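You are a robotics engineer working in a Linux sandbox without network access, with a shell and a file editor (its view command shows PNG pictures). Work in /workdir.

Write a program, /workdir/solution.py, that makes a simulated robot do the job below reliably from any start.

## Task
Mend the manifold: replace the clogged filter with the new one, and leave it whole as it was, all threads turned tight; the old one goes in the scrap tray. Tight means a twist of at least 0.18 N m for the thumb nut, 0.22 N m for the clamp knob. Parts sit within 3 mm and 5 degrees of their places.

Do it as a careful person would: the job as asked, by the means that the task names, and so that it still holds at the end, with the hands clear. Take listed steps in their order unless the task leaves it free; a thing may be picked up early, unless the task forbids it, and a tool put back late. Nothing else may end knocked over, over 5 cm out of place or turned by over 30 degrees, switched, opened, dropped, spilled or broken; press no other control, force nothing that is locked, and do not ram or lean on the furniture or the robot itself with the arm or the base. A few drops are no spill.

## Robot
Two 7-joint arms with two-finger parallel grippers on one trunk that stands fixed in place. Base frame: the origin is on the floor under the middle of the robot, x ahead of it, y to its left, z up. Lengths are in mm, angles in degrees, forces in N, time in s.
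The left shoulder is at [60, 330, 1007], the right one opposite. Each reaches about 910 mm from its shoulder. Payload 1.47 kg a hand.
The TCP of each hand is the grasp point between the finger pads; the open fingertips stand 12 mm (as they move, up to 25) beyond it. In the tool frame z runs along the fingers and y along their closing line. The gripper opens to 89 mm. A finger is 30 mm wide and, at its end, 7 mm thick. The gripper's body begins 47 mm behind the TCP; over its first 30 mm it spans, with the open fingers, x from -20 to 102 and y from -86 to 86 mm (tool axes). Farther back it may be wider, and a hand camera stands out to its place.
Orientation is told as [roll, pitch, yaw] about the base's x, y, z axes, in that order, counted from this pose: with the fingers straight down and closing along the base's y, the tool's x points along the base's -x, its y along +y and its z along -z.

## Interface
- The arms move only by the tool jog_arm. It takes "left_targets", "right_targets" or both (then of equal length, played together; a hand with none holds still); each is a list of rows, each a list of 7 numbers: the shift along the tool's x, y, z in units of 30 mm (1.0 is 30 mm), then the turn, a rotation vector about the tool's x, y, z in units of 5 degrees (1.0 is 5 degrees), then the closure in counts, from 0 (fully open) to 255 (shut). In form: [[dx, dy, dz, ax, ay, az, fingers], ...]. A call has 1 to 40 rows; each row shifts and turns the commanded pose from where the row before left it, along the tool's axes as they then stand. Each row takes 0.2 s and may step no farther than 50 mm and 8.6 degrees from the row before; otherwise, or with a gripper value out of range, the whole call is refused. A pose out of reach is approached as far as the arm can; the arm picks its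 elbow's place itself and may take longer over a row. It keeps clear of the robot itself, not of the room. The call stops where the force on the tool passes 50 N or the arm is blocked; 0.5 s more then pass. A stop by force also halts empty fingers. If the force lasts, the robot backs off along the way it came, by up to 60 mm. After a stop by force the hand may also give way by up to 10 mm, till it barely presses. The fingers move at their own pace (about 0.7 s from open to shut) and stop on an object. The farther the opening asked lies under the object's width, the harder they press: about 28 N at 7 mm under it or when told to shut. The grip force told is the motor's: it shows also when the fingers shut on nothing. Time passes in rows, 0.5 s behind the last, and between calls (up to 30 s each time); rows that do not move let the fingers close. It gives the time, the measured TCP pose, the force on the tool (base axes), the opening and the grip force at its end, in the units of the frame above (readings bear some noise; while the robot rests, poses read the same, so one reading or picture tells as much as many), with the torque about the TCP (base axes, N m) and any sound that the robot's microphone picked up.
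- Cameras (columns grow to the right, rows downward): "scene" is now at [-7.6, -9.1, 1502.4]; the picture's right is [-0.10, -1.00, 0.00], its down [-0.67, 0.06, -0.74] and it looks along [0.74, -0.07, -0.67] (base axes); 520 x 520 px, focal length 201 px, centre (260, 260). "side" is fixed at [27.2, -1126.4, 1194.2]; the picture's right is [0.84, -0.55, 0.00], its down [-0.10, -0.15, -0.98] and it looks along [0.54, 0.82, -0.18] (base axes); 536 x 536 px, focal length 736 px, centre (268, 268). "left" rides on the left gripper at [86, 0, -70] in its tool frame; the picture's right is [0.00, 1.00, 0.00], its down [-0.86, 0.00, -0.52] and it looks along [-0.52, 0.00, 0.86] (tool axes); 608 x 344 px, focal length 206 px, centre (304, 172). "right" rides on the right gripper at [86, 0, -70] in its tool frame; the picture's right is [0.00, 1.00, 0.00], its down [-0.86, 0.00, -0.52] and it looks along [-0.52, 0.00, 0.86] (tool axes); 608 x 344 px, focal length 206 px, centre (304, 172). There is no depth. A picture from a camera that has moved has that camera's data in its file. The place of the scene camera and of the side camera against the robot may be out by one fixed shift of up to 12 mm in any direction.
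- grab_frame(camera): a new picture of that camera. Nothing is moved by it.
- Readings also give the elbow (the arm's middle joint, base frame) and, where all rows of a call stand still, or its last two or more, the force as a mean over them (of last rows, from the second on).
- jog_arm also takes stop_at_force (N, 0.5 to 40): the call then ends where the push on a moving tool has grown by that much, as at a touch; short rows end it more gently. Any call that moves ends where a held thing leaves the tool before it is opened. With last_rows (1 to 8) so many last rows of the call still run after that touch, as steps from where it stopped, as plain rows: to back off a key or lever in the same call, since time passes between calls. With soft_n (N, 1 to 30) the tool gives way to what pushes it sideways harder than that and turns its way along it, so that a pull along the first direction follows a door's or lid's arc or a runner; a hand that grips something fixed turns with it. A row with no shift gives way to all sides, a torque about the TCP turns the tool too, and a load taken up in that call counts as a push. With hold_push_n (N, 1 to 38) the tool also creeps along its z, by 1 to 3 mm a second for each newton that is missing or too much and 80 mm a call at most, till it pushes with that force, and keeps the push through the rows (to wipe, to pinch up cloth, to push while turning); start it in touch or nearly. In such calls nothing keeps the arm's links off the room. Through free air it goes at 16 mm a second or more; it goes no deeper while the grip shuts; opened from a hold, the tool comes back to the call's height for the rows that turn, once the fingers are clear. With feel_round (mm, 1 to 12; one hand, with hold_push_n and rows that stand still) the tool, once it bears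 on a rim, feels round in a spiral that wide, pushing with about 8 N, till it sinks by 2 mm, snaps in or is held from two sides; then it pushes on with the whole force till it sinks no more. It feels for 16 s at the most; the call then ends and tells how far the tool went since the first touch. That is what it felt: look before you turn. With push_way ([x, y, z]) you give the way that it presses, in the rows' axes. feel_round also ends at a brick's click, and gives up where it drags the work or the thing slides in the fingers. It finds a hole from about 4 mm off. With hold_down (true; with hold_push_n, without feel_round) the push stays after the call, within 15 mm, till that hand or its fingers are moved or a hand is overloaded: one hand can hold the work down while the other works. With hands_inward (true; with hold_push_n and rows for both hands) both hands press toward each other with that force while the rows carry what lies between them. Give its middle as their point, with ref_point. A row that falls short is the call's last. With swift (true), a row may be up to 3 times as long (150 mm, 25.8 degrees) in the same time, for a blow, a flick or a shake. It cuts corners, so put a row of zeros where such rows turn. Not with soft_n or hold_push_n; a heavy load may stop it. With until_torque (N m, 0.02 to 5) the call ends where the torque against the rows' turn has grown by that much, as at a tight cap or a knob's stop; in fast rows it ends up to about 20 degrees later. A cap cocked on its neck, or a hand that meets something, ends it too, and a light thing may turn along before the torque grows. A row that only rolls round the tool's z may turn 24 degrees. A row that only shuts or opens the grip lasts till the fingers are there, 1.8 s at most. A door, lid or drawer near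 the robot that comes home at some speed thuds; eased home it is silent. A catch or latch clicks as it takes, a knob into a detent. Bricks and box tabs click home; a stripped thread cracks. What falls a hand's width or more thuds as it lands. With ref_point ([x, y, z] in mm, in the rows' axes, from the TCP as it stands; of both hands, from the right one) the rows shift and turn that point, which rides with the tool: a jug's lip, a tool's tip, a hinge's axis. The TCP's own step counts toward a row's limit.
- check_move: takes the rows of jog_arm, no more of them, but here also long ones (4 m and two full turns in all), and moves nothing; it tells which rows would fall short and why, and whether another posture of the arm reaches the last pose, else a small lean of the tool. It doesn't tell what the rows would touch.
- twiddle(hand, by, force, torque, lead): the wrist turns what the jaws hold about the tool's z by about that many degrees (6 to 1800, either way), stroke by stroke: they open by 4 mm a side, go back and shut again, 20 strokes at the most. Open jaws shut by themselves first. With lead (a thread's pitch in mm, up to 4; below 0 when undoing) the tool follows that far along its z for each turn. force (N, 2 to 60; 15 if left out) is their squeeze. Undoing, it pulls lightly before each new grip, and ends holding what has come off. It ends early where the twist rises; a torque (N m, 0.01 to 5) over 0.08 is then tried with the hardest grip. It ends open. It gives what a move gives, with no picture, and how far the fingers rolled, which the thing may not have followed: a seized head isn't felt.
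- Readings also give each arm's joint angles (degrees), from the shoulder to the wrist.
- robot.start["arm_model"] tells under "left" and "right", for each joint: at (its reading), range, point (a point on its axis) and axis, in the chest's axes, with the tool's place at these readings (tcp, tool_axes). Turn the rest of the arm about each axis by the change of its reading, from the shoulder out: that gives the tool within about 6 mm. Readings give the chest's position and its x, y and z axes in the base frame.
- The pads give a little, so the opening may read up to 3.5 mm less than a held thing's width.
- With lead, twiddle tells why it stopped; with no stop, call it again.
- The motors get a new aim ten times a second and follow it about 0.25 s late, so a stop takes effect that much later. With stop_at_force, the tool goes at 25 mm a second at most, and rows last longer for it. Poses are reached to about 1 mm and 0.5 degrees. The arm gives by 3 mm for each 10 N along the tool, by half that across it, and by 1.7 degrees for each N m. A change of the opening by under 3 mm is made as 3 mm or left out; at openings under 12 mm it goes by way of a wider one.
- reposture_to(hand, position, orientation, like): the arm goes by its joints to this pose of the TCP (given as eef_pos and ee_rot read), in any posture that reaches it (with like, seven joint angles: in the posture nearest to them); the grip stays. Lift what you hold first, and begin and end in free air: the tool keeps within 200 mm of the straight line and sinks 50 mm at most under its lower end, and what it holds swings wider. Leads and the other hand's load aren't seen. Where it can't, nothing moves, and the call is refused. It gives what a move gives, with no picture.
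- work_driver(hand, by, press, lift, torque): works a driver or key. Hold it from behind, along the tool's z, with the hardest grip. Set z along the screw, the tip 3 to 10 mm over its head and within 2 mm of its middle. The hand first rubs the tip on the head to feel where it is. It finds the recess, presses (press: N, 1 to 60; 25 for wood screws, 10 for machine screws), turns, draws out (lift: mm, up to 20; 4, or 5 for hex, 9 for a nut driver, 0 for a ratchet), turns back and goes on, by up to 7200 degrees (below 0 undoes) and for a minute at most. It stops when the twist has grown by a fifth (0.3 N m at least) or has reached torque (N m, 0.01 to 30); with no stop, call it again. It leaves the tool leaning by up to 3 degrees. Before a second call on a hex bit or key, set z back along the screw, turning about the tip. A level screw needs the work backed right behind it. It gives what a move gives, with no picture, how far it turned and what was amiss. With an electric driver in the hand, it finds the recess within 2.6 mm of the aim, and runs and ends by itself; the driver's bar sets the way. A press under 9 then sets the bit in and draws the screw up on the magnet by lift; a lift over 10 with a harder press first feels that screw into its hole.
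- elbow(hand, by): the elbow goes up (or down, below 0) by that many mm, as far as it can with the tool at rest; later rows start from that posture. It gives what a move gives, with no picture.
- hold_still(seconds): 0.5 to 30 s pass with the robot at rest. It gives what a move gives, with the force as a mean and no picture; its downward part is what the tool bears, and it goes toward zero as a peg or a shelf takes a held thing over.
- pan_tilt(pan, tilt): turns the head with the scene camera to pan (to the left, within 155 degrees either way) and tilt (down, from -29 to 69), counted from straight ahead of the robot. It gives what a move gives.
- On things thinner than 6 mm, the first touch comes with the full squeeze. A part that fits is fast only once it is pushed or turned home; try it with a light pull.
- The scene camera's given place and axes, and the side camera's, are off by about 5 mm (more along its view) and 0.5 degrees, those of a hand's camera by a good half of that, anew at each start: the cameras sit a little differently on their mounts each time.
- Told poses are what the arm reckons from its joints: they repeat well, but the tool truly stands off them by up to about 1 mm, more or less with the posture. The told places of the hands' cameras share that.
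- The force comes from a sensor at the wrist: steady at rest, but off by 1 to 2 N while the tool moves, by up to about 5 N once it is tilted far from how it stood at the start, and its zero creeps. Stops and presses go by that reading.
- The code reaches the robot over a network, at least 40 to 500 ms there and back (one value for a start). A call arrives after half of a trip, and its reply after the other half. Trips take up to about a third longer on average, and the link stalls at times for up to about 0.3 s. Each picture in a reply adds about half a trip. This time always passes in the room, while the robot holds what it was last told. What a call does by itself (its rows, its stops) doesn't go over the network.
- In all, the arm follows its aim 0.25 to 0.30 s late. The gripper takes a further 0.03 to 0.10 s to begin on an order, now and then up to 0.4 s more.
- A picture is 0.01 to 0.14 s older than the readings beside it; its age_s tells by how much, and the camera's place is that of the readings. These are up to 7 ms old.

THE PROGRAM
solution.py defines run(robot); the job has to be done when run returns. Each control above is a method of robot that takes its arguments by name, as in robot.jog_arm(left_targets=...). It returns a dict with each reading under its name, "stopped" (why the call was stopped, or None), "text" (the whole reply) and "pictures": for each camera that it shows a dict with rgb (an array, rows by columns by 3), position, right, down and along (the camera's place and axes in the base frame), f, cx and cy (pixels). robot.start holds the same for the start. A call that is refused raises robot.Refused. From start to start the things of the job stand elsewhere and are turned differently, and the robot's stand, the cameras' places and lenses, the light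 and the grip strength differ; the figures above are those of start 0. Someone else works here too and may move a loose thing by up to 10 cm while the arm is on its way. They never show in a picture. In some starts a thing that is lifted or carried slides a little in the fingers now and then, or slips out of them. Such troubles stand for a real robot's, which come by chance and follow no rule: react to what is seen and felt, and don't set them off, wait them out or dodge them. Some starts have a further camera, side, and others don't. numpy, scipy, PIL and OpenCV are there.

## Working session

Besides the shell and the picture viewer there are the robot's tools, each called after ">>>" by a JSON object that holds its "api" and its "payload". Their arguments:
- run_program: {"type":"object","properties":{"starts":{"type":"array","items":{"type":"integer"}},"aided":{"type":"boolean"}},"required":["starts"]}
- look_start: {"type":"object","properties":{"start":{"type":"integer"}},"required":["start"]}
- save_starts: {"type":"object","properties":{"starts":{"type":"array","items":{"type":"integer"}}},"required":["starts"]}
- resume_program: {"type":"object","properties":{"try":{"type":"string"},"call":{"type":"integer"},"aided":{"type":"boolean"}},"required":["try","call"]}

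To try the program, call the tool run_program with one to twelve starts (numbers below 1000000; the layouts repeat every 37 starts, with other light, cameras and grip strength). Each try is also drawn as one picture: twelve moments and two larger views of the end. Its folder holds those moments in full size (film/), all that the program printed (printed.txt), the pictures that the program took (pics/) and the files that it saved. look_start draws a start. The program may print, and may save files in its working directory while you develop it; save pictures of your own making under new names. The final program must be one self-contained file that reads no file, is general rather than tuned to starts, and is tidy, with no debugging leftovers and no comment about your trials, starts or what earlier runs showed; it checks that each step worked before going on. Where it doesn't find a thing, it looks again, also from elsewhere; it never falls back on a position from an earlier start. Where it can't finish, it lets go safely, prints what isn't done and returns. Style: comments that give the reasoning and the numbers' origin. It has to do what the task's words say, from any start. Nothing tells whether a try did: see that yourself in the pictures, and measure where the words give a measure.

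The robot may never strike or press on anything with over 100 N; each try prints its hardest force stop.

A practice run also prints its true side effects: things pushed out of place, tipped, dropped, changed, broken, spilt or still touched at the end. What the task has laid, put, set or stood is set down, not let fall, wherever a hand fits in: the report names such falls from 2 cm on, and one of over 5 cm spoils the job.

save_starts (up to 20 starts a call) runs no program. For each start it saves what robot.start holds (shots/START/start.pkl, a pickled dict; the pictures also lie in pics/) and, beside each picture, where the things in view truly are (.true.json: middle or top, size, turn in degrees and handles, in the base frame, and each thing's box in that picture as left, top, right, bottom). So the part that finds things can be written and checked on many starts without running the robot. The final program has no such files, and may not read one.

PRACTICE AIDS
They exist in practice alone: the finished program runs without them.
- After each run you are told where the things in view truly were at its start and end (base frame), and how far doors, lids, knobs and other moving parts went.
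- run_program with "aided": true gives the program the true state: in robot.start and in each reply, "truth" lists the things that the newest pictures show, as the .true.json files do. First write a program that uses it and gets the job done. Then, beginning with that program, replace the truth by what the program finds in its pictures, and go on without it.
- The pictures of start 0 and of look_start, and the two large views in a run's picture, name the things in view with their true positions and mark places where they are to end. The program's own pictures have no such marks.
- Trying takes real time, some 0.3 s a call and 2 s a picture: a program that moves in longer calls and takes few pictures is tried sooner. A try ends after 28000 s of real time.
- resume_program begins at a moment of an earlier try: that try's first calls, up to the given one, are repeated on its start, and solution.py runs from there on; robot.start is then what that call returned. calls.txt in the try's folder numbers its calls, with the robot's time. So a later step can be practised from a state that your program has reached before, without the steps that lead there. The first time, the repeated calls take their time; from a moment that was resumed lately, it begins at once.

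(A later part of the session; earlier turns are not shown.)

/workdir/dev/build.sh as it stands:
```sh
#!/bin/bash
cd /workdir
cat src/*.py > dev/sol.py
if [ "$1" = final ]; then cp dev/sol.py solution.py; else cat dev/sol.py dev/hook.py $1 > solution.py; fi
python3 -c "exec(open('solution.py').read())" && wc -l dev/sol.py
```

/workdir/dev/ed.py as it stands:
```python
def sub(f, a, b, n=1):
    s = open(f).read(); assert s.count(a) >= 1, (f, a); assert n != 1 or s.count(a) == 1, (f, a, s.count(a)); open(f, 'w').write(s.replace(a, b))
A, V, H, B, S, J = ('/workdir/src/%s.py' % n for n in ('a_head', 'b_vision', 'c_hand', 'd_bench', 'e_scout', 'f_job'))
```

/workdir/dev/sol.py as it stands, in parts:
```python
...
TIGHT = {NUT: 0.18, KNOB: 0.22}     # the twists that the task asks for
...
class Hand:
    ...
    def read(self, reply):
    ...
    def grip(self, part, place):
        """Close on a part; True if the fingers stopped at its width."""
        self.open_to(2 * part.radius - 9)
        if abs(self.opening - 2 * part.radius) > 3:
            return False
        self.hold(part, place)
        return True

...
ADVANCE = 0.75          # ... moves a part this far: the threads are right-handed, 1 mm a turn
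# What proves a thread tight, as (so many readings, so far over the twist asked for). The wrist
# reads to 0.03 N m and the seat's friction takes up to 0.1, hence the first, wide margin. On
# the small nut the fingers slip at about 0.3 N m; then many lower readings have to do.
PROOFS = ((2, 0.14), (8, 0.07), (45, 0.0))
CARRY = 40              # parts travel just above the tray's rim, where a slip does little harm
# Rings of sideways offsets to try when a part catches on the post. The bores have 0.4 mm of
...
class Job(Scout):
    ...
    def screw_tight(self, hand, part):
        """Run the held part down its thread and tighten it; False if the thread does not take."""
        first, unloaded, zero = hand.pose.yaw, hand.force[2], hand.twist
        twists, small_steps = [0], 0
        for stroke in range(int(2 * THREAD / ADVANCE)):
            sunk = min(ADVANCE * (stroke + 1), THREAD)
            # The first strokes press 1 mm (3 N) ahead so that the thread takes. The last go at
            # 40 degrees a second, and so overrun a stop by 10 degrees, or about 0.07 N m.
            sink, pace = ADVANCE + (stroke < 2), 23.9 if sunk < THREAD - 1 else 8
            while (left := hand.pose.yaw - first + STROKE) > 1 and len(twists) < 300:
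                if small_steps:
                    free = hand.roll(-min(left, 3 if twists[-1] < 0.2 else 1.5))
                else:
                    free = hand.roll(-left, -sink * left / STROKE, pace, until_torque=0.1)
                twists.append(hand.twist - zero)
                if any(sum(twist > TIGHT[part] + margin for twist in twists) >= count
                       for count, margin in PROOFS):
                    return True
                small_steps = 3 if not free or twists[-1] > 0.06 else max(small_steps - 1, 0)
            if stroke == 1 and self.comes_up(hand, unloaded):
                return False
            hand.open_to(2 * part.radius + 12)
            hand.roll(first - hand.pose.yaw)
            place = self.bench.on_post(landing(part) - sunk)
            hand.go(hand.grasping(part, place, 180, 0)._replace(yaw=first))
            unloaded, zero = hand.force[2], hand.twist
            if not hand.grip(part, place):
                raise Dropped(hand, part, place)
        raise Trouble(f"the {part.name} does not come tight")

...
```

>>> {"api": "run_program", "payload": {"starts": [1012,1013,1014,1015,1016,1017,1018,1019,1020,1021,1022,1023]}}

```text
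start 1012: the program ran to its end; ended at 1012 s after 550 calls; force stops 0; side effects: none; picture: runs/077_start1012/film.png
truly, at the start (base frame, mm): bowl seal middle [640.0, 50.0, 782.0], turned -90.0 degrees; new filter middle [672.0, -106.0, 770.0], turned -147.0 degrees; filter bowl middle [640.0, 50.0, 831.0], turned -90.0 degrees; fiber washer middle [640.0, 50.0, 880.0], turned -90.0 degrees; clamp knob middle [640.0, 50.0, 894.0], turned -90.0 degrees; scrap top [653.0, 340.0, 744.0], turned -61.0 degrees
truly, at the end (base frame, mm): bowl seal middle [640.0, 50.0, 782.0], turned -90.0 degrees; new filter middle [639.0, 50.0, 818.0], turned -136.0 degrees; filter bowl middle [641.0, 50.0, 831.0], turned -135.0 degrees; fiber washer middle [640.0, 50.0, 880.0], turned -90.0 degrees; clamp knob middle [640.0, 50.0, 894.0], turned -88.0 degrees; clogged filter middle [656.0, 344.0, 774.0], turned -100.0 degrees; scrap top [653.0, 340.0, 744.0], turned -61.0 degrees; scrap tray middle [653.0, 340.0, 755.0], turned -61.0 degrees
t 1012.4 calls 550 views 78 cpu 23

start 1013: the program ran to its end; ended at 1090 s after 573 calls; force stops 0; side effects: none; picture: runs/077_start1013/film.png
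truly, at the start (base frame, mm): bowl seal middle [640.0, 50.0, 782.0], turned -90.0 degrees; new filter middle [575.0, -94.0, 770.0], turned 122.0 degrees; filter bowl middle [640.0, 50.0, 831.0], turned -90.0 degrees; clamp knob middle [640.0, 50.0, 894.0], turned -90.0 degrees; scrap top [798.0, 374.0, 744.0], turned -71.0 degrees
truly, at the end (base frame, mm): bowl seal middle [640.0, 50.0, 782.0], turned -90.0 degrees; new filter middle [641.0, 50.0, 818.0], turned 137.0 degrees; filter bowl middle [640.0, 50.0, 831.0], turned -120.0 degrees; clamp knob middle [640.0, 50.0, 894.0], turned -86.0 degrees; clogged filter middle [802.0, 379.0, 774.0], turned -90.0 degrees; scrap top [798.0, 374.0, 744.0], turned -71.0 degrees
t 1089.7 calls 573 views 77 cpu 24

start 1014: the program ran to its end; ended at 1186 s after 684 calls; force stops 0; side effects: none; picture: runs/077_start1014/film.png
truly, at the start (base frame, mm): bowl seal middle [640.0, 0.0, 782.0], turned -90.0 degrees; new filter middle [703.0, -281.0, 770.0], turned 79.0 degrees; filter bowl middle [640.0, 0.0, 831.0], turned -90.0 degrees; fiber washer middle [640.0, 0.0, 880.0], turned -90.0 degrees; clamp knob middle [640.0, 0.0, 894.0], turned -90.0 degrees; scrap top [662.0, 263.0, 744.0], turned -71.0 degrees
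truly, at the end (base frame, mm): bowl seal middle [640.0, 0.0, 782.0], turned -90.0 degrees; new filter middle [640.0, 0.0, 818.0], turned 95.0 degrees; filter bowl middle [640.0, 0.0, 831.0], turned -117.0 degrees; fiber washer middle [640.0, 0.0, 880.0], turned 13.0 degrees; clamp knob middle [640.0, 0.0, 894.0], turned -136.0 degrees; clogged filter middle [664.0, 266.0, 774.0], turned -96.0 degrees; scrap top [662.0, 263.0, 744.0], turned -71.0 degrees; scrap tray middle [662.0, 263.0, 755.0], turned -71.0 degrees
Note: the fiber washer slipped from the fingers.
t 1186.4 calls 684 views 103 cpu 41

start 1015: the program ran to its end; ended at 1005 s after 560 calls; force stops 0; side effects: none; picture: runs/077_start1015/film.png
truly, at the start (base frame, mm): bowl seal middle [640.0, -100.0, 782.0], turned -90.0 degrees; new filter middle [743.0, -312.0, 770.0], turned -57.0 degrees; filter bowl middle [640.0, -100.0, 831.0], turned -90.0 degrees; fiber washer middle [640.0, -100.0, 880.0], turned -90.0 degrees; clamp knob middle [640.0, -100.0, 894.0], turned -90.0 degrees; scrap top [675.0, 145.0, 744.0], turned -99.0 degrees
truly, at the end (base frame, mm): bowl seal middle [640.0, -100.0, 782.0], turned -90.0 degrees; new filter middle [640.0, -99.0, 818.0], turned -29.0 degrees; filter bowl middle [640.0, -100.0, 831.0], turned -60.0 degrees; fiber washer middle [640.0, -100.0, 880.0], turned -78.0 degrees; clamp knob middle [640.0, -100.0, 894.0], turned -77.0 degrees; clogged filter middle [675.0, 145.0, 774.0], turned -88.0 degrees; scrap top [675.0, 145.0, 744.0], turned -99.0 degrees
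t 1004.8 calls 560 views 80 cpu 25

start 1016: the program ran to its end; ended at 960 s after 546 calls; force stops 0; side effects: none; picture: runs/077_start1016/film.png
truly, at the start (base frame, mm): bowl seal middle [690.0, 50.0, 782.0], turned -90.0 degrees; new filter middle [685.0, -110.0, 770.0], turned 48.0 degrees; filter bowl middle [690.0, 50.0, 831.0], turned -90.0 degrees; fiber washer middle [690.0, 50.0, 880.0], turned -90.0 degrees; clamp knob middle [690.0, 50.0, 894.0], turned -90.0 degrees; scrap top [726.0, 390.0, 744.0], turned -89.0 degrees
truly, at the end (base frame, mm): bowl seal middle [690.0, 50.0, 782.0], turned -90.0 degrees; new filter middle [691.0, 49.0, 818.0], turned 59.0 degrees; filter bowl middle [689.0, 50.0, 831.0], turned -131.0 degrees; fiber washer middle [690.0, 50.0, 880.0], turned -103.0 degrees; clamp knob middle [690.0, 50.0, 894.0], turned -86.0 degrees; clogged filter middle [727.0, 389.0, 774.0], turned -91.0 degrees; scrap top [726.0, 390.0, 744.0], turned -89.0 degrees; scrap tray middle [726.0, 390.0, 755.0], turned -89.0 degrees
t 960.0 calls 546 views 78 cpu 23

start 1017: the program ran to its end; ended at 1093 s after 587 calls; force stops 0; side effects: none; picture: runs/077_start1017/film.png
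truly, at the start (base frame, mm): bowl seal middle [640.0, -50.0, 782.0], turned -90.0 degrees; new filter middle [723.0, -433.0, 770.0], turned -27.0 degrees; filter bowl middle [640.0, -50.0, 831.0], turned -90.0 degrees; fiber washer middle [640.0, -50.0, 880.0], turned -90.0 degrees; clamp knob middle [640.0, -50.0, 894.0], turned -90.0 degrees; scrap top [717.0, 252.0, 744.0], turned -83.0 degrees
truly, at the end (base frame, mm): bowl seal middle [640.0, -50.0, 782.0], turned -90.0 degrees; new filter middle [641.0, -49.0, 818.0], turned 12.0 degrees; end disc middle [640.0, -50.0, 851.0], turned -75.0 degrees; filter bowl middle [640.0, -50.0, 831.0], turned -105.0 degrees; fiber washer middle [640.0, -50.0, 880.0], turned -76.0 degrees; clamp knob middle [640.0, -50.0, 894.0], turned -76.0 degrees; clogged filter middle [711.0, 249.0, 774.0], turned -89.0 degrees; scrap top [717.0, 252.0, 744.0], turned -83.0 degrees; scrap tray middle [717.0, 252.0, 755.0], turned -83.0 degrees
Note: the new filter slipped from the fingers.
t 1092.5 calls 587 views 89 cpu 31

start 1018: the program ran to its end; ended at 1092 s after 589 calls; force stops 0; side effects: none; picture: runs/077_start1018/film.png
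truly, at the start (base frame, mm): bowl seal middle [690.0, -150.0, 782.0], turned -90.0 degrees; new filter middle [873.0, -347.0, 770.0], turned -64.0 degrees; filter bowl middle [690.0, -150.0, 831.0], turned -90.0 degrees; fiber washer middle [690.0, -150.0, 880.0], turned -90.0 degrees; clamp knob middle [690.0, -150.0, 894.0], turned -90.0 degrees; scrap top [639.0, 157.0, 744.0], turned -106.0 degrees
truly, at the end (base frame, mm): bowl seal middle [690.0, -150.0, 782.0], turned -90.0 degrees; new filter middle [691.0, -150.0, 818.0], turned -77.0 degrees; filter bowl middle [690.0, -150.0, 831.0], turned -105.0 degrees; fiber washer middle [690.0, -150.0, 880.0], turned -76.0 degrees; clamp knob middle [690.0, -150.0, 894.0], turned -68.0 degrees; clogged filter middle [637.0, 157.0, 774.0], turned -96.0 degrees; scrap top [639.0, 157.0, 744.0], turned -106.0 degrees; scrap tray middle [639.0, 157.0, 755.0], turned -106.0 degrees
t 1091.9 calls 589 views 80 cpu 23

start 1019: the program ran to its end; ended at 961 s after 536 calls; force stops 0; side effects: none; picture: runs/077_start1019/film.png
truly, at the start (base frame, mm): bowl seal middle [640.0, -150.0, 782.0], turned -90.0 degrees; new filter middle [714.0, -28.0, 770.0], turned -7.0 degrees; filter bowl middle [640.0, -150.0, 831.0], turned -90.0 degrees; fiber washer middle [640.0, -150.0, 880.0], turned -90.0 degrees; clamp knob middle [640.0, -150.0, 894.0], turned -90.0 degrees; scrap top [617.0, 214.0, 744.0], turned -67.0 degrees
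truly, at the end (base frame, mm): bowl seal middle [640.0, -150.0, 782.0], turned -90.0 degrees; new filter middle [639.0, -150.0, 818.0], turned -15.0 degrees; end disc middle [640.0, -150.0, 851.0], turned -104.0 degrees; filter bowl middle [640.0, -150.0, 831.0], turned -61.0 degrees; fiber washer middle [640.0, -150.0, 880.0], turned -90.0 degrees; clamp knob middle [640.0, -150.0, 894.0], turned -76.0 degrees; clogged filter middle [616.0, 216.0, 774.0], turned -91.0 degrees; scrap top [617.0, 214.0, 744.0], turned -67.0 degrees; scrap tray middle [617.0, 214.0, 755.0], turned -67.0 degrees
t 961.0 calls 536 views 77 cpu 23

start 1020: the program ran to its end; ended at 1032 s after 586 calls; force stops 0; side effects: none; picture: runs/077_start1020/film.png
truly, at the start (base frame, mm): bowl seal middle [640.0, -150.0, 782.0], turned -90.0 degrees; new filter middle [649.0, -503.0, 770.0], turned -178.0 degrees; filter bowl middle [640.0, -150.0, 831.0], turned -90.0 degrees; fiber washer middle [640.0, -150.0, 880.0], turned -90.0 degrees; clamp knob middle [640.0, -150.0, 894.0], turned -90.0 degrees; scrap top [637.0, 176.0, 744.0], turned -74.0 degrees; scrap tray middle [637.0, 176.0, 755.0], turned -74.0 degrees
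truly, at the end (base frame, mm): bowl seal middle [640.0, -150.0, 782.0], turned -90.0 degrees; new filter middle [641.0, -150.0, 818.0], turned -146.0 degrees; filter bowl middle [640.0, -150.0, 831.0], turned -105.0 degrees; fiber washer middle [640.0, -150.0, 880.0], turned -75.0 degrees; clamp knob middle [640.0, -150.0, 894.0], turned -70.0 degrees; clogged filter middle [638.0, 170.0, 774.0], turned -96.0 degrees; scrap top [637.0, 176.0, 744.0], turned -74.0 degrees; scrap tray middle [637.0, 176.0, 755.0], turned -74.0 degrees
t 1031.5 calls 586 views 77 cpu 23

start 1021: the program ran to its end; ended at 963 s after 532 calls; force stops 0; side effects: none; picture: runs/077_start1021/film.png
truly, at the start (base frame, mm): bowl seal middle [640.0, -150.0, 782.0], turned -90.0 degrees; new filter middle [628.0, -438.0, 770.0], turned -77.0 degrees; filter bowl middle [640.0, -150.0, 831.0], turned -90.0 degrees; fiber washer middle [640.0, -150.0, 880.0], turned -90.0 degrees; clamp knob middle [640.0, -150.0, 894.0], turned -90.0 degrees; scrap top [649.0, 105.0, 744.0], turned -55.0 degrees
truly, at the end (base frame, mm): bowl seal middle [640.0, -150.0, 782.0], turned -90.0 degrees; new filter middle [641.0, -150.0, 818.0], turned -49.0 degrees; filter bowl middle [640.0, -150.0, 831.0], turned -105.0 degrees; fiber washer middle [640.0, -150.0, 880.0], turned -75.0 degrees; clamp knob middle [640.0, -150.0, 894.0], turned -71.0 degrees; clogged filter middle [651.0, 106.0, 774.0], turned -85.0 degrees; scrap top [649.0, 105.0, 744.0], turned -55.0 degrees
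t 963.3 calls 532 views 77 cpu 24

start 1022: the program ran to its end; ended at 1084 s after 581 calls; force stops 0; side effects: none; picture: runs/077_start1022/film.png
truly, at the start (base frame, mm): bowl seal middle [640.0, -50.0, 782.0], turned -90.0 degrees; new filter middle [629.0, -226.0, 770.0], turned 176.0 degrees; filter bowl middle [640.0, -50.0, 831.0], turned -90.0 degrees; fiber washer middle [640.0, -50.0, 880.0], turned -90.0 degrees; clamp knob middle [640.0, -50.0, 894.0], turned -90.0 degrees; scrap top [688.0, 294.0, 744.0], turned -53.0 degrees
truly, at the end (base frame, mm): bowl seal middle [640.0, -50.0, 782.0], turned -90.0 degrees; new filter middle [641.0, -49.0, 818.0], turned -169.0 degrees; filter bowl middle [640.0, -50.0, 831.0], turned -45.0 degrees; fiber washer middle [640.0, -50.0, 880.0], turned -77.0 degrees; clamp knob middle [640.0, -50.0, 894.0], turned -93.0 degrees; clogged filter middle [691.0, 299.0, 774.0], turned -101.0 degrees; scrap top [688.0, 294.0, 744.0], turned -53.0 degrees; scrap tray middle [688.0, 294.0, 755.0], turned -53.0 degrees
t 1083.5 calls 581 views 84 cpu 26

start 1023: the program ran to its end; ended at 1222 s after 597 calls; force stops 0; side effects: none; picture: runs/077_start1023/film.png
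truly, at the start (base frame, mm): bowl seal middle [640.0, -50.0, 782.0], turned -90.0 degrees; new filter middle [602.0, -429.0, 770.0], turned -5.0 degrees; filter bowl middle [640.0, -50.0, 831.0], turned -90.0 degrees; fiber washer middle [640.0, -50.0, 880.0], turned -90.0 degrees; clamp knob middle [640.0, -50.0, 894.0], turned -90.0 degrees; scrap top [749.0, 289.0, 744.0], turned -121.0 degrees
truly, at the end (base frame, mm): bowl seal middle [640.0, -50.0, 782.0], turned -90.0 degrees; new filter middle [641.0, -50.0, 818.0], turned 31.0 degrees; end disc middle [640.0, -50.0, 851.0], turned -76.0 degrees; filter bowl middle [640.0, -50.0, 831.0], turned -105.0 degrees; fiber washer middle [640.0, -50.0, 880.0], turned -76.0 degrees; clamp knob middle [640.0, -50.0, 894.0], turned -74.0 degrees; clogged filter middle [751.0, 288.0, 774.0], turned -97.0 degrees; scrap top [749.0, 289.0, 744.0], turned -121.0 degrees; scrap tray middle [749.0, 289.0, 755.0], turned -121.0 degrees
Note: the thumb nut slipped from the fingers.
t 1222.3 calls 597 views 89 cpu 29
```

```bash
cd /workdir && python3 dev/verify.py 077
```

```text
077_start1012 thumb max 0.35 last 0.35 n 24 z 142.1 | clamp max 0.46 last 0.46 n 34 z 176.0 | sounds [] locates 0 mishaps 0
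077_start1013 thumb max 0.32 last 0.26 n 56 z 140.9 | clamp max 0.42 last 0.40 n 31 z 176.3 | sounds [] locates 0 mishaps 0
077_start1014 thumb max 0.33 last 0.31 n 48 z 141.1 | clamp max 0.42 last 0.40 n 33 z 175.1 | sounds ['heard: thud'] locates 2 mishaps 0
077_start1015 thumb max 0.31 last 0.28 n 37 z 141.2 | clamp max 0.43 last 0.39 n 37 z 175.6 | sounds [] locates 1 mishaps 0
077_start1016 thumb max 0.34 last 0.29 n 31 z 141.4 | clamp max 0.38 last 0.38 n 31 z 176.1 | sounds [] locates 0 mishaps 0
077_start1017 thumb max 0.37 last 0.37 n 27 z 141.5 | clamp max 0.49 last 0.49 n 34 z 175.9 | sounds [] locates 1 mishaps 0
077_start1018 thumb max 0.29 last 0.26 n 57 z 141.4 | clamp max 0.37 last 0.36 n 31 z 176.6 | sounds [] locates 0 mishaps 0
077_start1019 thumb max 0.37 last 0.36 n 28 z 141.4 | clamp max 0.48 last 0.48 n 35 z 175.8 | sounds [] locates 0 mishaps 0
077_start1020 thumb max 0.28 last 0.26 n 80 z 140.6 | clamp max 0.40 last 0.40 n 30 z 176.4 | sounds [] locates 0 mishaps 0
077_start1021 thumb max 0.35 last 0.35 n 28 z 141.4 | clamp max 0.44 last 0.38 n 33 z 175.9 | sounds [] locates 0 mishaps 0
077_start1022 thumb max 0.35 last 0.31 n 39 z 141.2 | clamp max 0.48 last 0.34 n 37 z 176.0 | sounds [] locates 0 mishaps 0
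077_start1023 thumb max 0.38 last 0.36 n 33 z 140.5 | clamp max 0.47 last 0.47 n 36 z 176.1 | sounds [] locates 1 mishaps 0
```

View /workdir/runs/077_start1013/film.png

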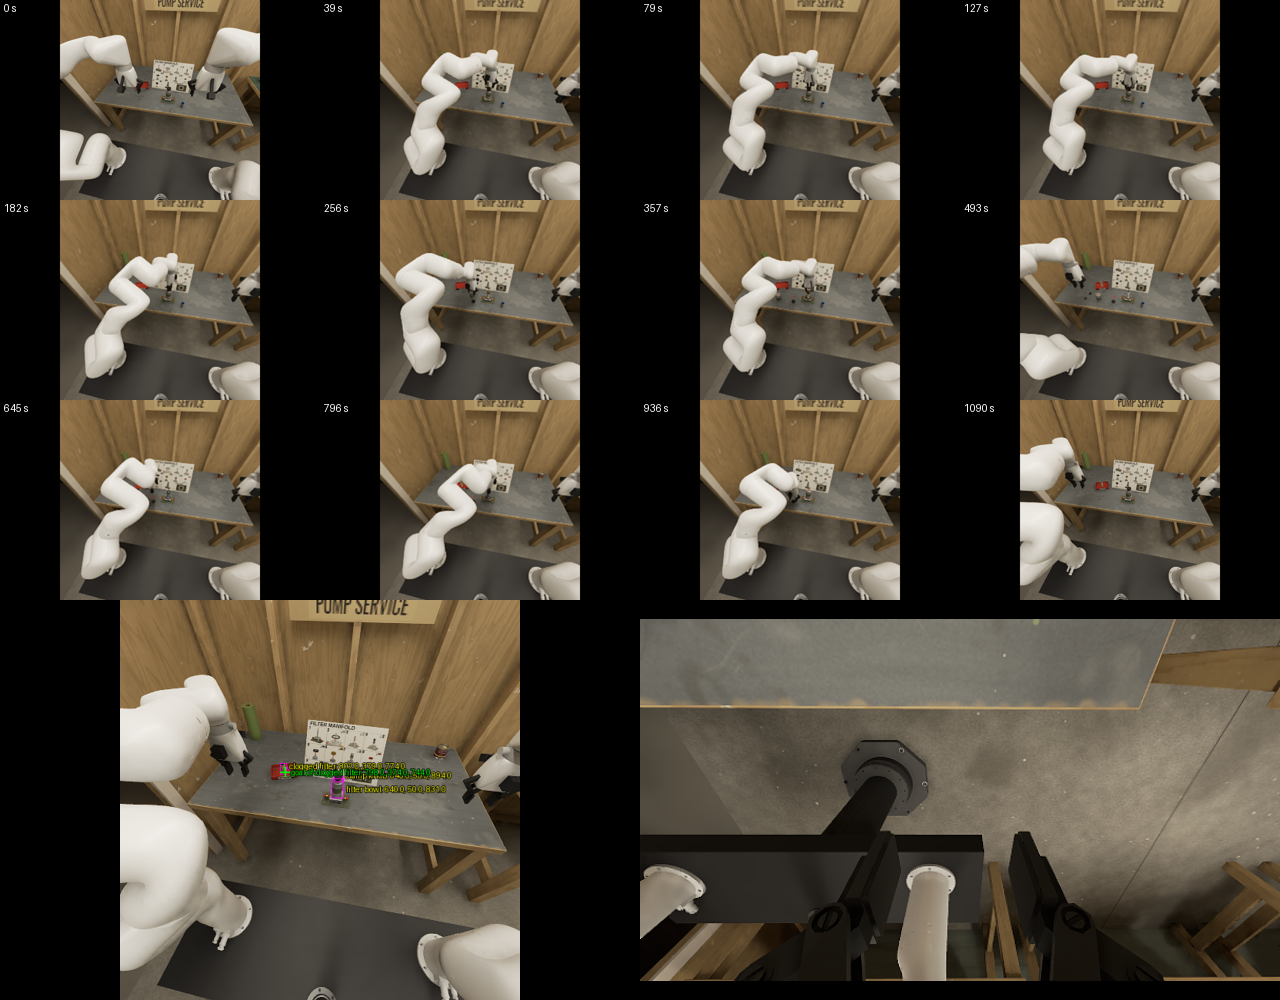

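>>> {"api": "run_program", "payload": {"starts": [1024,1025,1026,1027,1028,1029,1030,1031,1032,1033,1034,1035]}}

```text
start 1024: the program ran to its end; ended at 979 s after 568 calls; force stops 0; side effects: none; picture: runs/078_start1024/film.png
truly, at the start (base frame, mm): bowl seal middle [640.0, -100.0, 782.0], turned -90.0 degrees; new filter middle [646.0, -279.0, 770.0], turned 49.0 degrees; filter bowl middle [640.0, -100.0, 831.0], turned -90.0 degrees; fiber washer middle [640.0, -100.0, 880.0], turned -90.0 degrees; clamp knob middle [640.0, -100.0, 894.0], turned -90.0 degrees; scrap top [611.0, 103.0, 744.0], turned -125.0 degrees
truly, at the end (base frame, mm): bowl seal middle [640.0, -100.0, 782.0], turned -90.0 degrees; new filter middle [641.0, -100.0, 818.0], turned 65.0 degrees; filter bowl middle [640.0, -100.0, 831.0], turned -60.0 degrees; fiber washer middle [640.0, -100.0, 880.0], turned -90.0 degrees; clamp knob middle [640.0, -100.0, 894.0], turned -92.0 degrees; clogged filter middle [613.0, 100.0, 774.0], turned -89.0 degrees; scrap top [611.0, 103.0, 744.0], turned -125.0 degrees
t 979.3 calls 568 views 77 cpu 26

start 1025: the program ran to its end; ended at 1416 s after 799 calls; force stops 0; side effects: none; picture: runs/078_start1025/film.png
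truly, at the start (base frame, mm): bowl seal middle [640.0, -50.0, 782.0], turned -90.0 degrees; new filter middle [725.0, -222.0, 770.0], turned -161.0 degrees; filter bowl middle [640.0, -50.0, 831.0], turned -90.0 degrees; fiber washer middle [640.0, -50.0, 880.0], turned -90.0 degrees; clamp knob middle [640.0, -50.0, 894.0], turned -90.0 degrees; scrap top [660.0, 283.0, 744.0], turned -67.0 degrees
truly, at the end (base frame, mm): bowl seal middle [640.0, -50.0, 782.0], turned -90.0 degrees; new filter middle [640.0, -50.0, 818.0], turned 143.0 degrees; filter bowl middle [640.0, -50.0, 831.0], turned -60.0 degrees; fiber washer middle [640.0, -50.0, 880.0], turned -106.0 degrees; clamp knob middle [640.0, -50.0, 894.0], turned -69.0 degrees; clogged filter middle [663.0, 285.0, 774.0], turned -85.0 degrees; scrap top [660.0, 283.0, 744.0], turned -67.0 degrees; scrap tray middle [660.0, 283.0, 755.0], turned -67.0 degrees
t 1415.9 calls 799 views 77 cpu 27

start 1026: the program ran to its end; ended at 1136 s after 644 calls; force stops 0; side effects: none; picture: runs/078_start1026/film.png
truly, at the start (base frame, mm): bowl seal middle [640.0, 0.0, 782.0], turned -90.0 degrees; new filter middle [674.0, -288.0, 770.0], turned 47.0 degrees; filter bowl middle [640.0, 0.0, 831.0], turned -90.0 degrees; fiber washer middle [640.0, 0.0, 880.0], turned -90.0 degrees; clamp knob middle [640.0, 0.0, 894.0], turned -90.0 degrees; scrap top [781.0, 327.0, 744.0], turned -52.0 degrees
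truly, at the end (base frame, mm): bowl seal middle [640.0, 0.0, 782.0], turned -90.0 degrees; new filter middle [641.0, 0.0, 818.0], turned 63.0 degrees; filter bowl middle [640.0, 0.0, 831.0], turned -75.0 degrees; fiber washer middle [640.0, 0.0, 880.0], turned -176.0 degrees; clamp knob middle [640.0, 0.0, 894.0], turned -90.0 degrees; clogged filter middle [780.0, 328.0, 774.0], turned -90.0 degrees; scrap top [781.0, 327.0, 744.0], turned -52.0 degrees
t 1136.1 calls 644 views 88 cpu 29

start 1027: the program ran to its end; ended at 1071 s after 550 calls; force stops 0; side effects: none; picture: runs/078_start1027/film.png
truly, at the start (base frame, mm): bowl seal middle [640.0, 0.0, 782.0], turned -90.0 degrees; new filter middle [668.0, -221.0, 770.0], turned 114.0 degrees; filter bowl middle [640.0, 0.0, 831.0], turned -90.0 degrees; fiber washer middle [640.0, 0.0, 880.0], turned -90.0 degrees; clamp knob middle [640.0, 0.0, 894.0], turned -90.0 degrees; scrap top [696.0, 282.0, 744.0], turned -101.0 degrees
truly, at the end (base frame, mm): bowl seal middle [640.0, 0.0, 782.0], turned -90.0 degrees; new filter middle [641.0, 0.0, 818.0], turned 128.0 degrees; filter bowl middle [640.0, 0.0, 831.0], turned -120.0 degrees; fiber washer middle [640.0, 0.0, 880.0], turned -165.0 degrees; clamp knob middle [640.0, 0.0, 894.0], turned -90.0 degrees; clogged filter middle [692.0, 294.0, 774.0], turned -93.0 degrees; scrap top [696.0, 282.0, 744.0], turned -101.0 degrees; scrap tray middle [696.0, 282.0, 755.0], turned -101.0 degrees
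t 1070.5 calls 550 views 77 cpu 25

start 1028: the program ran to its end; ended at 1192 s after 647 calls; force stops 0; side effects: none; picture: runs/078_start1028/film.png
truly, at the start (base frame, mm): bowl seal middle [690.0, -100.0, 782.0], turned -90.0 degrees; new filter middle [603.0, -185.0, 770.0], turned -63.0 degrees; filter bowl middle [690.0, -100.0, 831.0], turned -90.0 degrees; fiber washer middle [690.0, -100.0, 880.0], turned -90.0 degrees; clamp knob middle [690.0, -100.0, 894.0], turned -90.0 degrees; scrap top [707.0, 246.0, 744.0], turned -81.0 degrees
truly, at the end (base frame, mm): bowl seal middle [690.0, -100.0, 782.0], turned -90.0 degrees; new filter middle [690.0, -100.0, 818.0], turned -44.0 degrees; filter bowl middle [690.0, -100.0, 831.0], turned -60.0 degrees; fiber washer middle [690.0, -100.0, 880.0], turned -106.0 degrees; clamp knob middle [690.0, -100.0, 894.0], turned -74.0 degrees; clogged filter middle [707.0, 245.0, 774.0], turned -94.0 degrees; scrap top [707.0, 246.0, 744.0], turned -81.0 degrees; scrap tray middle [707.0, 246.0, 755.0], turned -81.0 degrees
t 1192.4 calls 647 views 83 cpu 28

start 1029: the program ran to its end; ended at 1103 s after 581 calls; force stops 0; side effects: none; picture: runs/078_start1029/film.png
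truly, at the start (base frame, mm): bowl seal middle [640.0, -100.0, 782.0], turned -90.0 degrees; new filter middle [661.0, -277.0, 770.0], turned -11.0 degrees; filter bowl middle [640.0, -100.0, 831.0], turned -90.0 degrees; fiber washer middle [640.0, -100.0, 880.0], turned -90.0 degrees; clamp knob middle [640.0, -100.0, 894.0], turned -90.0 degrees; scrap top [722.0, 234.0, 744.0], turned -99.0 degrees
truly, at the end (base frame, mm): bowl seal middle [640.0, -100.0, 782.0], turned -90.0 degrees; new filter middle [641.0, -99.0, 818.0], turned 6.0 degrees; filter bowl middle [640.0, -100.0, 831.0], turned -60.0 degrees; fiber washer middle [640.0, -100.0, 880.0], turned -77.0 degrees; clamp knob middle [640.0, -100.0, 894.0], turned -93.0 degrees; clogged filter middle [722.0, 231.0, 774.0], turned -92.0 degrees; scrap top [722.0, 234.0, 744.0], turned -99.0 degrees; scrap tray middle [722.0, 234.0, 755.0], turned -99.0 degrees
t 1103.0 calls 581 views 84 cpu 27

start 1030: the program ran to its end; ended at 1270 s after 603 calls; force stops 0; side effects: none; picture: runs/078_start1030/film.png
truly, at the start (base frame, mm): bowl seal middle [640.0, -50.0, 782.0], turned -90.0 degrees; new filter middle [683.0, -320.0, 770.0], turned -21.0 degrees; filter bowl middle [640.0, -50.0, 831.0], turned -90.0 degrees; fiber washer middle [640.0, -50.0, 880.0], turned -90.0 degrees; clamp knob middle [640.0, -50.0, 894.0], turned -90.0 degrees; scrap top [615.0, 263.0, 744.0], turned -60.0 degrees
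truly, at the end (base frame, mm): bowl seal middle [640.0, -50.0, 782.0], turned -90.0 degrees; new filter middle [641.0, -50.0, 818.0], turned 10.0 degrees; end disc middle [640.0, -50.0, 851.0], turned -75.0 degrees; filter bowl middle [640.0, -50.0, 831.0], turned -98.0 degrees; fiber washer middle [640.0, -50.0, 880.0], turned -75.0 degrees; thumb nut middle [640.0, -50.0, 859.0], turned -20.0 degrees; clamp knob middle [640.0, -50.0, 894.0], turned -74.0 degrees; clogged filter middle [616.0, 267.0, 774.0], turned -84.0 degrees; scrap top [615.0, 263.0, 744.0], turned -60.0 degrees; scrap tray middle [615.0, 263.0, 755.0], turned -60.0 degrees
Note: the filter bowl slipped from the fingers.
t 1269.8 calls 603 views 84 cpu 35

start 1031: the program ran to its end; ended at 1017 s after 591 calls; force stops 0; side effects: none; picture: runs/078_start1031/film.png
truly, at the start (base frame, mm): bowl seal middle [640.0, -150.0, 782.0], turned -90.0 degrees; new filter middle [560.0, -299.0, 770.0], turned -148.0 degrees; filter bowl middle [640.0, -150.0, 831.0], turned -90.0 degrees; fiber washer middle [640.0, -150.0, 880.0], turned -90.0 degrees; clamp knob middle [640.0, -150.0, 894.0], turned -90.0 degrees; scrap top [679.0, 174.0, 744.0], turned -83.0 degrees
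truly, at the end (base frame, mm): bowl seal middle [640.0, -150.0, 782.0], turned -90.0 degrees; new filter middle [641.0, -151.0, 818.0], turned -135.0 degrees; filter bowl middle [641.0, -150.0, 831.0], turned -61.0 degrees; fiber washer middle [640.0, -150.0, 880.0], turned -75.0 degrees; clamp knob middle [640.0, -150.0, 894.0], turned -84.0 degrees; clogged filter middle [679.0, 173.0, 774.0], turned -83.0 degrees; scrap top [679.0, 174.0, 744.0], turned -83.0 degrees; scrap tray middle [679.0, 174.0, 755.0], turned -83.0 degrees
Note: the thumb nut slipped from the fingers.
t 1016.5 calls 591 views 82 cpu 28

start 1032: the program ran to its end; ended at 1141 s after 551 calls; force stops 0; side effects: none; picture: runs/078_start1032/film.png
truly, at the start (base frame, mm): bowl seal middle [640.0, -100.0, 782.0], turned -90.0 degrees; new filter middle [538.0, -199.0, 770.0], turned 51.0 degrees; filter bowl middle [640.0, -100.0, 831.0], turned -90.0 degrees; fiber washer middle [640.0, -100.0, 880.0], turned -90.0 degrees; clamp knob middle [640.0, -100.0, 894.0], turned -90.0 degrees; scrap top [680.0, 163.0, 744.0], turned -69.0 degrees
truly, at the end (base frame, mm): bowl seal middle [640.0, -100.0, 782.0], turned -90.0 degrees; new filter middle [641.0, -99.0, 818.0], turned 58.0 degrees; filter bowl middle [640.0, -100.0, 831.0], turned -106.0 degrees; fiber washer middle [640.0, -100.0, 880.0], turned -75.0 degrees; clamp knob middle [640.0, -100.0, 894.0], turned -72.0 degrees; clogged filter middle [684.0, 158.0, 774.0], turned -88.0 degrees; scrap top [680.0, 163.0, 744.0], turned -69.0 degrees; scrap tray middle [680.0, 163.0, 755.0], turned -69.0 degrees
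t 1140.7 calls 551 views 77 cpu 25

start 1033: the program ran to its end; ended at 1143 s after 625 calls; force stops 0; side effects: none; picture: runs/078_start1033/film.png
truly, at the start (base frame, mm): bowl seal middle [640.0, -50.0, 782.0], turned -90.0 degrees; new filter middle [529.0, -70.0, 770.0], turned 29.0 degrees; filter bowl middle [640.0, -50.0, 831.0], turned -90.0 degrees; clamp knob middle [640.0, -50.0, 894.0], turned -90.0 degrees; scrap top [819.0, 249.0, 744.0], turned -128.0 degrees
truly, at the end (base frame, mm): bowl seal middle [640.0, -50.0, 782.0], turned -90.0 degrees; new filter middle [640.0, -50.0, 818.0], turned -5.0 degrees; end disc middle [640.0, -50.0, 851.0], turned -75.0 degrees; filter bowl middle [640.0, -50.0, 831.0], turned -126.0 degrees; thumb nut middle [640.0, -50.0, 859.0], turned -19.0 degrees; clamp knob middle [640.0, -50.0, 894.0], turned -75.0 degrees; clogged filter middle [820.0, 251.0, 774.0], turned -87.0 degrees; scrap top [819.0, 249.0, 744.0], turned -128.0 degrees
Note: the filter bowl slipped from the fingers.
Note: the filter bowl slipped from the fingers.
t 1143.2 calls 625 views 92 cpu 46

start 1034: the program ran to its end; ended at 1003 s after 562 calls; force stops 0; side effects: none; picture: runs/078_start1034/film.png
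truly, at the start (base frame, mm): bowl seal middle [640.0, -50.0, 782.0], turned -90.0 degrees; new filter middle [739.0, -268.0, 770.0], turned 98.0 degrees; filter bowl middle [640.0, -50.0, 831.0], turned -90.0 degrees; fiber washer middle [640.0, -50.0, 880.0], turned -90.0 degrees; clamp knob middle [640.0, -50.0, 894.0], turned -90.0 degrees; scrap top [689.0, 215.0, 744.0], turned -101.0 degrees
truly, at the end (base frame, mm): bowl seal middle [640.0, -50.0, 782.0], turned -90.0 degrees; new filter middle [641.0, -50.0, 818.0], turned 118.0 degrees; filter bowl middle [640.0, -50.0, 831.0], turned -105.0 degrees; fiber washer middle [640.0, -50.0, 880.0], turned -76.0 degrees; clamp knob middle [640.0, -50.0, 894.0], turned -73.0 degrees; clogged filter middle [686.0, 218.0, 774.0], turned -90.0 degrees; scrap top [689.0, 215.0, 744.0], turned -101.0 degrees; scrap tray middle [689.0, 215.0, 755.0], turned -101.0 degrees
t 1003.2 calls 562 views 77 cpu 26

start 1035: the program ran to its end; ended at 1278 s after 565 calls; force stops 0; side effects: none; picture: runs/078_start1035/film.png
truly, at the start (base frame, mm): bowl seal middle [640.0, -50.0, 782.0], turned -90.0 degrees; new filter middle [528.0, -189.0, 770.0], turned 63.0 degrees; filter bowl middle [640.0, -50.0, 831.0], turned -90.0 degrees; clamp knob middle [640.0, -50.0, 894.0], turned -90.0 degrees; scrap top [737.0, 230.0, 744.0], turned -130.0 degrees
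truly, at the end (base frame, mm): bowl seal middle [640.0, -50.0, 782.0], turned -90.0 degrees; new filter middle [641.0, -50.0, 818.0], turned 71.0 degrees; filter bowl middle [640.0, -50.0, 831.0], turned -61.0 degrees; fiber washer middle [640.0, -50.0, 880.0], turned -106.0 degrees; clamp knob middle [640.0, -50.0, 894.0], turned -76.0 degrees; clogged filter middle [738.0, 228.0, 774.0], turned -98.0 degrees; scrap top [737.0, 230.0, 744.0], turned -130.0 degrees
t 1277.8 calls 565 views 84 cpu 27
```

```bash
cd /workdir && python3 dev/verify.py 078; ls runs | tail -14; cmp <(cat src/*.py dev/hook.py) solution.py && echo "solution.py = src + hook"
```

```text
078_start1024 thumb max 0.37 last 0.28 n 49 z 140.4 | clamp max 0.50 last 0.50 n 39 z 175.6 | sounds [] locates 0 mishaps 0
078_start1025 thumb max 0.27 last 0.21 n 270 z 141.1 | clamp max 0.39 last 0.37 n 34 z 176.7 | sounds [] locates 0 mishaps 0
078_start1026 thumb max 0.32 last 0.26 n 80 z 140.4 | clamp max 0.47 last 0.47 n 37 z 176.0 | sounds [] locates 1 mishaps 0
078_start1027 thumb max 0.32 last 0.32 n 30 z 141.6 | clamp max 0.41 last 0.41 n 35 z 176.5 | sounds [] locates 0 mishaps 0
078_start1028 thumb max 0.27 last 0.24 n 105 z 141.6 | clamp max 0.40 last 0.40 n 34 z 176.8 | sounds [] locates 0 mishaps 0
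078_start1029 thumb max 0.36 last 0.36 n 39 z 141.3 | clamp max 0.45 last 0.44 n 36 z 175.8 | sounds [] locates 0 mishaps 0
078_start1030 thumb max 0.33 last 0.33 n 45 z 141.2 | clamp max 0.38 last 0.38 n 34 z 176.2 | sounds [] locates 1 mishaps 0
078_start1031 thumb max 0.32 last 0.28 n 64 z 140.4 | clamp max 0.40 last 0.40 n 30 z 176.2 | sounds [] locates 1 mishaps 0
078_start1032 thumb max 0.37 last 0.33 n 39 z 140.7 | clamp max 0.38 last 0.38 n 33 z 176.6 | sounds [] locates 0 mishaps 0
078_start1033 thumb max 0.34 last 0.31 n 45 z 140.6 | clamp max 0.39 last 0.39 n 35 z 176.1 | sounds ['heard: thud'] locates 2 mishaps 0
078_start1034 thumb max 0.33 last 0.32 n 46 z 141.1 | clamp max 0.45 last 0.45 n 33 z 175.6 | sounds [] locates 0 mishaps 0
078_start1035 thumb max 0.35 last 0.35 n 31 z 141.2 | clamp max 0.37 last 0.31 n 34 z 175.5 | sounds [] locates 0 mishaps 0
077_start1022
077_start1023
078_start1024
078_start1025
078_start1026
078_start1027
078_start1028
078_start1029
078_start1030
078_start1031
078_start1032
078_start1033
078_start1034
078_start1035
solution.py = src + hook
```

```bash
cd /workdir && python3 - <<'E'
import re
for run in ('078_start1025','078_start1028'):
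    L=open(f'runs/{run}/trace.txt').read().split('\n')
    j=next(i for i,l in enumerate(L) if '> screw_tight' in l and 'thumb' in l)
    k=next(i for i in range(j,len(L)) if '< screw_tight' in L[i])
    print(run, L[j][:60], L[k][:60])
    line=[]
    for l in L[j:k]:
        if 'grip(' in l:
            print(' '.join(line)); line=[]; print('GRIP',l[:16],l[l.index('err'):l.index(' J')])
        elif re.search(r'roll\(\w+,-',l):
            line.append(f"{float(re.search(r' M (-?[0-9.]+)',l)[1])*100:.0f}")
    print(' '.join(line))
    print([l[:120] for l in L if '> bring' in l])
E
ls dev/exp_t*.py; sed -n 1,60p dev/exp_t3.py; cat runs/046*/printed.txt | head -60
```

```text
078_start1025   682.1 #346    > screw_tight(right,thumb nut)  1109.7 #648    < screw_tight = True 
-1
GRIP   692.8 #351     err [0.11 -0.10 0.88] z 887.0 yaw -19 F [1.70 1.30 0.10] M 0.010 w 25.9 g 22.2
1
GRIP   707.4 #358     err [0.11 -0.20 0.03] z 885.4 yaw -19 F [0.10 -0.70 0.40] M 0.000 w 25.9 g 22.4
-2
GRIP   718.3 #363     err [0.11 -0.10 -0.32] z 884.3 yaw -19 F [0.20 -0.60 0.20] M 0.010 w 25.9 g 22.7
-2
GRIP   728.8 #368     err [0.01 0.20 -0.37] z 883.5 yaw -19 F [0.70 -0.30 0.00] M 0.010 w 25.9 g 22.4
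-3
GRIP   739.3 #373     err [0.21 -0.10 -0.22] z 882.9 yaw -19 F [0.90 -0.80 0.70] M -0.010 w 25.9 g 22.3
1
GRIP   750.0 #378     err [-0.29 0.30 -0.97] z 881.4 yaw -19 F [0.70 0.30 -0.30] M 0.010 w 25.9 g 22.7
-3
GRIP   766.4 #383     err [0.01 0.10 0.78] z 882.4 yaw -19 F [0.70 0.00 -0.60] M -0.010 w 25.9 g 22.3
-8 7 4 5 4 -8 8
GRIP   789.4 #394     err [0.41 -0.30 -0.07] z 880.8 yaw -19 F [0.10 -0.70 -0.30] M 0.010 w 25.9 g 21.6
5 9 6 7 4 6 10 6 8 9 9 9 9 9 10 12 11 11 14 17 13 14 12 11 13 9 8 5 5 13 16 14 11 13 12 12 10 9 7 8 3 15 12 15 14 15 12 17 11 8 10 4 9 14 17 24 16 12 15 13 16 9 9 5 10 13 23 17 15 15 14 15 9 9 9 4 10 20 15 21 15 14 15 12 16 9 10 1 11 17 16 12
GRIP   910.6 #490     err [0.11 -0.10 -0.07] z 880.8 yaw -19 F [0.40 -1.40 0.10] M 0.030 w 25.6 g 21.7
19 17 15 14 13 10 4 11 20 15 22 24 14 15 16 14 12 13 6 4 16 18 23 20 22 17 18 18 10 11 4 2 11 17 18 22 22 14 16 17 13 3 8 3 12 18 26 18 14 16 16 15 13 10 5 13 18 25 23 24 18 17 13 15 6 6 3 -12 19 23 18 21 13 15 18 14 9 5 5 18 20 24 18 18 18 15 13 13 11 2 14 21 22 27 18 18 15 16 15
GRIP  1041.0 #593     err [0.31 -0.20 -0.37] z 880.5 yaw -19 F [0.70 -1.30 0.30] M 0.050 w 25.9 g 22.5
9 8 2 13 25 25 21 24 22 19 19 16 13 12 7 3 10 22 20 25 23 18 20 12 15 13 11 9 5 12 19 17 17 12 14 13 15 12 7 5 16 19 25 19 20 17 16 12 5 7 4 16 25 21 21
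['   73.3 #42  > bring(clamp knob,fn,None)', '  203.9 #107 > bring(fiber washer,fn,None)', '  237.8 #127 > bring(filter bowl,fn,None)', '  276.3 #147 > bring(thumb nut,fn,None)', '  410.6 #214 > bring(end disc,fn,None)', '  451.8 #236 > bring(clogged filter,fn,fn)', '  497.1 #258 > bring(new filter,fn,fn)', '  562.3 #287 > bring(end disc,fn,fn)', '  622.5 #318 > bring(thumb nut,fn,fn)', ' 1112.9 #651 > bring(filter bowl,fn,fn)', ' 1177.2 #681 > bring(fiber washer,fn,fn)', ' 1229.7 #709 > bring(clamp knob,fn,fn)']
078_start1028   686.6 #364    > screw_tight(right,thumb nut)   892.8 #495    < screw_tight = True 
1
GRIP   696.8 #369     err [0.38 -0.10 0.39] z 885.7 yaw -25 F [0.40 0.50 0.40] M 0.010 w 25.9 g 22.6
1
GRIP   712.0 #376     err [0.38 0.00 0.64] z 885.2 yaw -25 F [0.70 0.80 0.10] M 0.030 w 25.9 g 22.2
5
GRIP   722.8 #381     err [-0.02 0.00 -0.61] z 883.2 yaw -25 F [-0.20 -0.80 0.10] M 0.030 w 25.9 g 21.7
0
GRIP   733.8 #386     err [-0.42 0.20 -0.66] z 882.4 yaw -25 F [-0.20 0.20 -0.10] M 0.020 w 25.9 g 22.1
-1
GRIP   744.9 #391     err [0.08 0.00 -0.51] z 881.8 yaw -25 F [1.10 1.50 -0.10] M 0.030 w 25.9 g 22.5
4
GRIP   755.6 #396     err [0.18 -0.10 -0.26] z 881.3 yaw -25 F [0.20 0.00 0.10] M 0.010 w 25.9 g 22.6
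-1
GRIP   773.7 #401     err [0.78 -0.40 0.59] z 881.4 yaw -25 F [-0.50 -1.10 0.80] M 0.010 w 25.9 g 22.4
-10 14 14 7 4 16 15 21 13 25 24 26 28 23 23 20 21 20 19 16
GRIP   810.2 #425     err [-0.42 0.40 0.54] z 880.6 yaw -25 F [0.90 1.60 -0.10] M 0.010 w 25.9 g 22.1
11 7 6 14 29 26 23 22 20 22 23 18 14 11 9 5 15 21 24 23 23 27 25 20 20 9 11 7 3 15 22 23 21 18 23 21 15 18 14 9 2 17 24 27 28 26 21 20 19 15 14 11 0 14 21 24 27 26 19 20 16 16 11 9 3 16 23 25 27 26
['   69.2 #42  > bring(clamp knob,fn,None)', '  194.5 #107 > bring(fiber washer,fn,None)', '  225.9 #127 > bring(filter bowl,fn,None)', '  263.3 #147 > bring(thumb nut,fn,None)', '  393.6 #212 > bring(end disc,fn,None)', '  436.0 #235 > bring(clogged filter,fn,fn)', '  516.9 #278 > bring(new filter,fn,fn)', '  574.3 #306 > bring(end disc,fn,fn)', '  634.1 #337 > bring(thumb nut,fn,fn)', '  895.9 #498 > bring(filter bowl,fn,fn)', '  958.3 #528 > bring(fiber washer,fn,fn)', ' 1010.1 #556 > bring(clamp knob,fn,fn)']
dev/exp_t2.py
dev/exp_t3.py
dev/exp_thread.py
def run(robot):
    w = 26
    shut = (89.8 - (w - 9)) / 0.3545; wide = (89.8 - (w + 12)) / 0.3545
    S = {"c": shut}
    def jog(rows, **k): return robot.jog_arm(right_targets=rows + [[0]*6+[S["c"]]], **k)
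    def yaw():
        T = {t["name"]: t for t in robot.grab_frame(camera="right")["truth"]}
        return "[" + " ".join(f"{k}{T[n]['yaw']:.0f}" for k, n in (("n", "thumb nut"), ("d", "end disc"), ("f", "clogged filter")) if n in T) + f" z{T['thumb nut']['centre'][2]:.0f}]"
    def roll(deg, pace=23.9, rise=0, **k):
        n = int(abs(deg) / pace + 0.999)
        return jog([[0,0,-rise/30/n,0,0,-deg/5/n,S["c"]]]*n, **k)
    def fingers(c): S["c"] = c; return jog([])
    out = [yaw()]
    for i in range(1, 17):
        out.append(f"{roll(4)['right_moment'][2]:.2f}" + (" " + yaw() if i % 4 == 0 else ""))
    print("undo", " ".join(out))
    roll(200, 23.9, 0.55); print(yaw()); roll(-140, 23.9, -0.4); out = [yaw()]
    for i in range(1, 33):
        out.append(f"{roll(-5)['right_moment'][2]:.2f}" + (" " + yaw() if i % 4 == 0 else ""))
    print("do", " ".join(out))
0.2 [n114 d-75 f7] [n-29 d-75 f7] ['fingers rolled: 129.0', 'stopped: the twist at the wrist rose to the torque asked for'] the twist at the wrist rose to the torque asked for
0.3 [n120 d-75 f7] [n-39 d-75 f7] ['fingers rolled: 158.0', 'stopped: the twist at the wrist rose to the torque asked for'] the twist at the wrist rose to the torque asked for
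0.6 [n-16 d-75 f7] [n-39 d-75 f7] ['fingers rolled: 300.0'] None
```

```bash
cd /workdir && python3 - <<'E'
exec(open('/workdir/dev/ed.py').read())
sub(J, '''# What proves a thread tight, as (so many readings, so far over the twist asked for). The wrist
# reads to 0.03 N m and the seat's friction takes up to 0.1, hence the first, wide margin. On
# the small nut the fingers slip at about 0.3 N m; then many lower readings have to do.
PROOFS = ((2, 0.14), (8, 0.07), (45, 0.0))
''', '''# What proves a thread tight: (so many readings, so far over the twist asked for, of so many in
# all). The wrist reads to 0.03 N m and the seat's friction takes up to 0.1, hence the margins.
# On the small nut a weak grip slips at 0.25 N m, but each knurl that passes nudges the nut on;
# 250 readings are over two strokes of that, after which it turns no farther.
PROOFS = ((2, 0.14, 0), (8, 0.07, 0), (8, 0.0, 250))
''')
sub(J, " > 1 and len(twists) < 300:", " > 1:")
sub(J, '''                if any(sum(twist > TIGHT[part] + margin for twist in twists) >= count
                       for count, margin in PROOFS):''', '''                if any(sum(twist > TIGHT[part] + margin for twist in twists) >= count and len(twists) > total
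                       for count, margin, total in PROOFS):''')
E
dev/build.sh; awk '{ if (length($0) > 112) print FILENAME": "FNR": "length($0) }' src/*.py
grep -h "grip(" runs/0{65,77,78}*/trace.txt | grep "thumb nut" | grep -o " g [0-9.]*" | awk '{print int($2)}' | sort -n | uniq -c | tr '\n' ';'
grep -n "park\|set_down(\|put_in_tray\|< survey" runs/078_start1025/trace.txt | cut -c1-200 | head -30
```

```text
1597 dev/sol.py
src/e_scout.py: 133: 116
src/e_scout.py: 134: 115
      8 19;     52 21;    178 22;      4 23;     23 24;     10 25;     21 26;    315 27;     25 28;61:   73.3 #42  < survey = None post [639.49 -50.50 740.02] tray [662.00 284.50 744.02] leaflet ([827.10 -56.00 0.00],[0.94 -0.35 0.00]) edge ([483.04 202.00 0.00],[1.00 -0.00 0.00])
126:  188.3 #98   > park(right,fn)
137:  194.5 #102   > set_down(right,[579.49 -190.50 740.02])
144:  203.9 #107  < park = True 
163:  221.2 #117  > park(right,fn)
175:  228.7 #122   > set_down(right,[579.49 89.50 740.02])
182:  237.8 #127  < park = True 
201:  258.2 #137  > park(right,fn)
213:  266.9 #142   > set_down(right,[579.49 -340.50 740.02])
220:  276.3 #147  < park = True 
284:  388.8 #202  > park(right,fn)
298:  401.3 #209   > set_down(right,[729.49 -370.50 740.02])
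305:  410.6 #214  < park = True 
324:  430.0 #224  > park(right,fn)
338:  442.2 #231   > set_down(right,[689.49 -440.50 740.02])
345:  451.8 #236  < park = True 
364:  475.7 #246  > put_in_tray(right)
376:  487.2 #253   > set_down(right,[662.32 283.99 744.02])
384:  497.1 #258  < put_in_tray = True 
```

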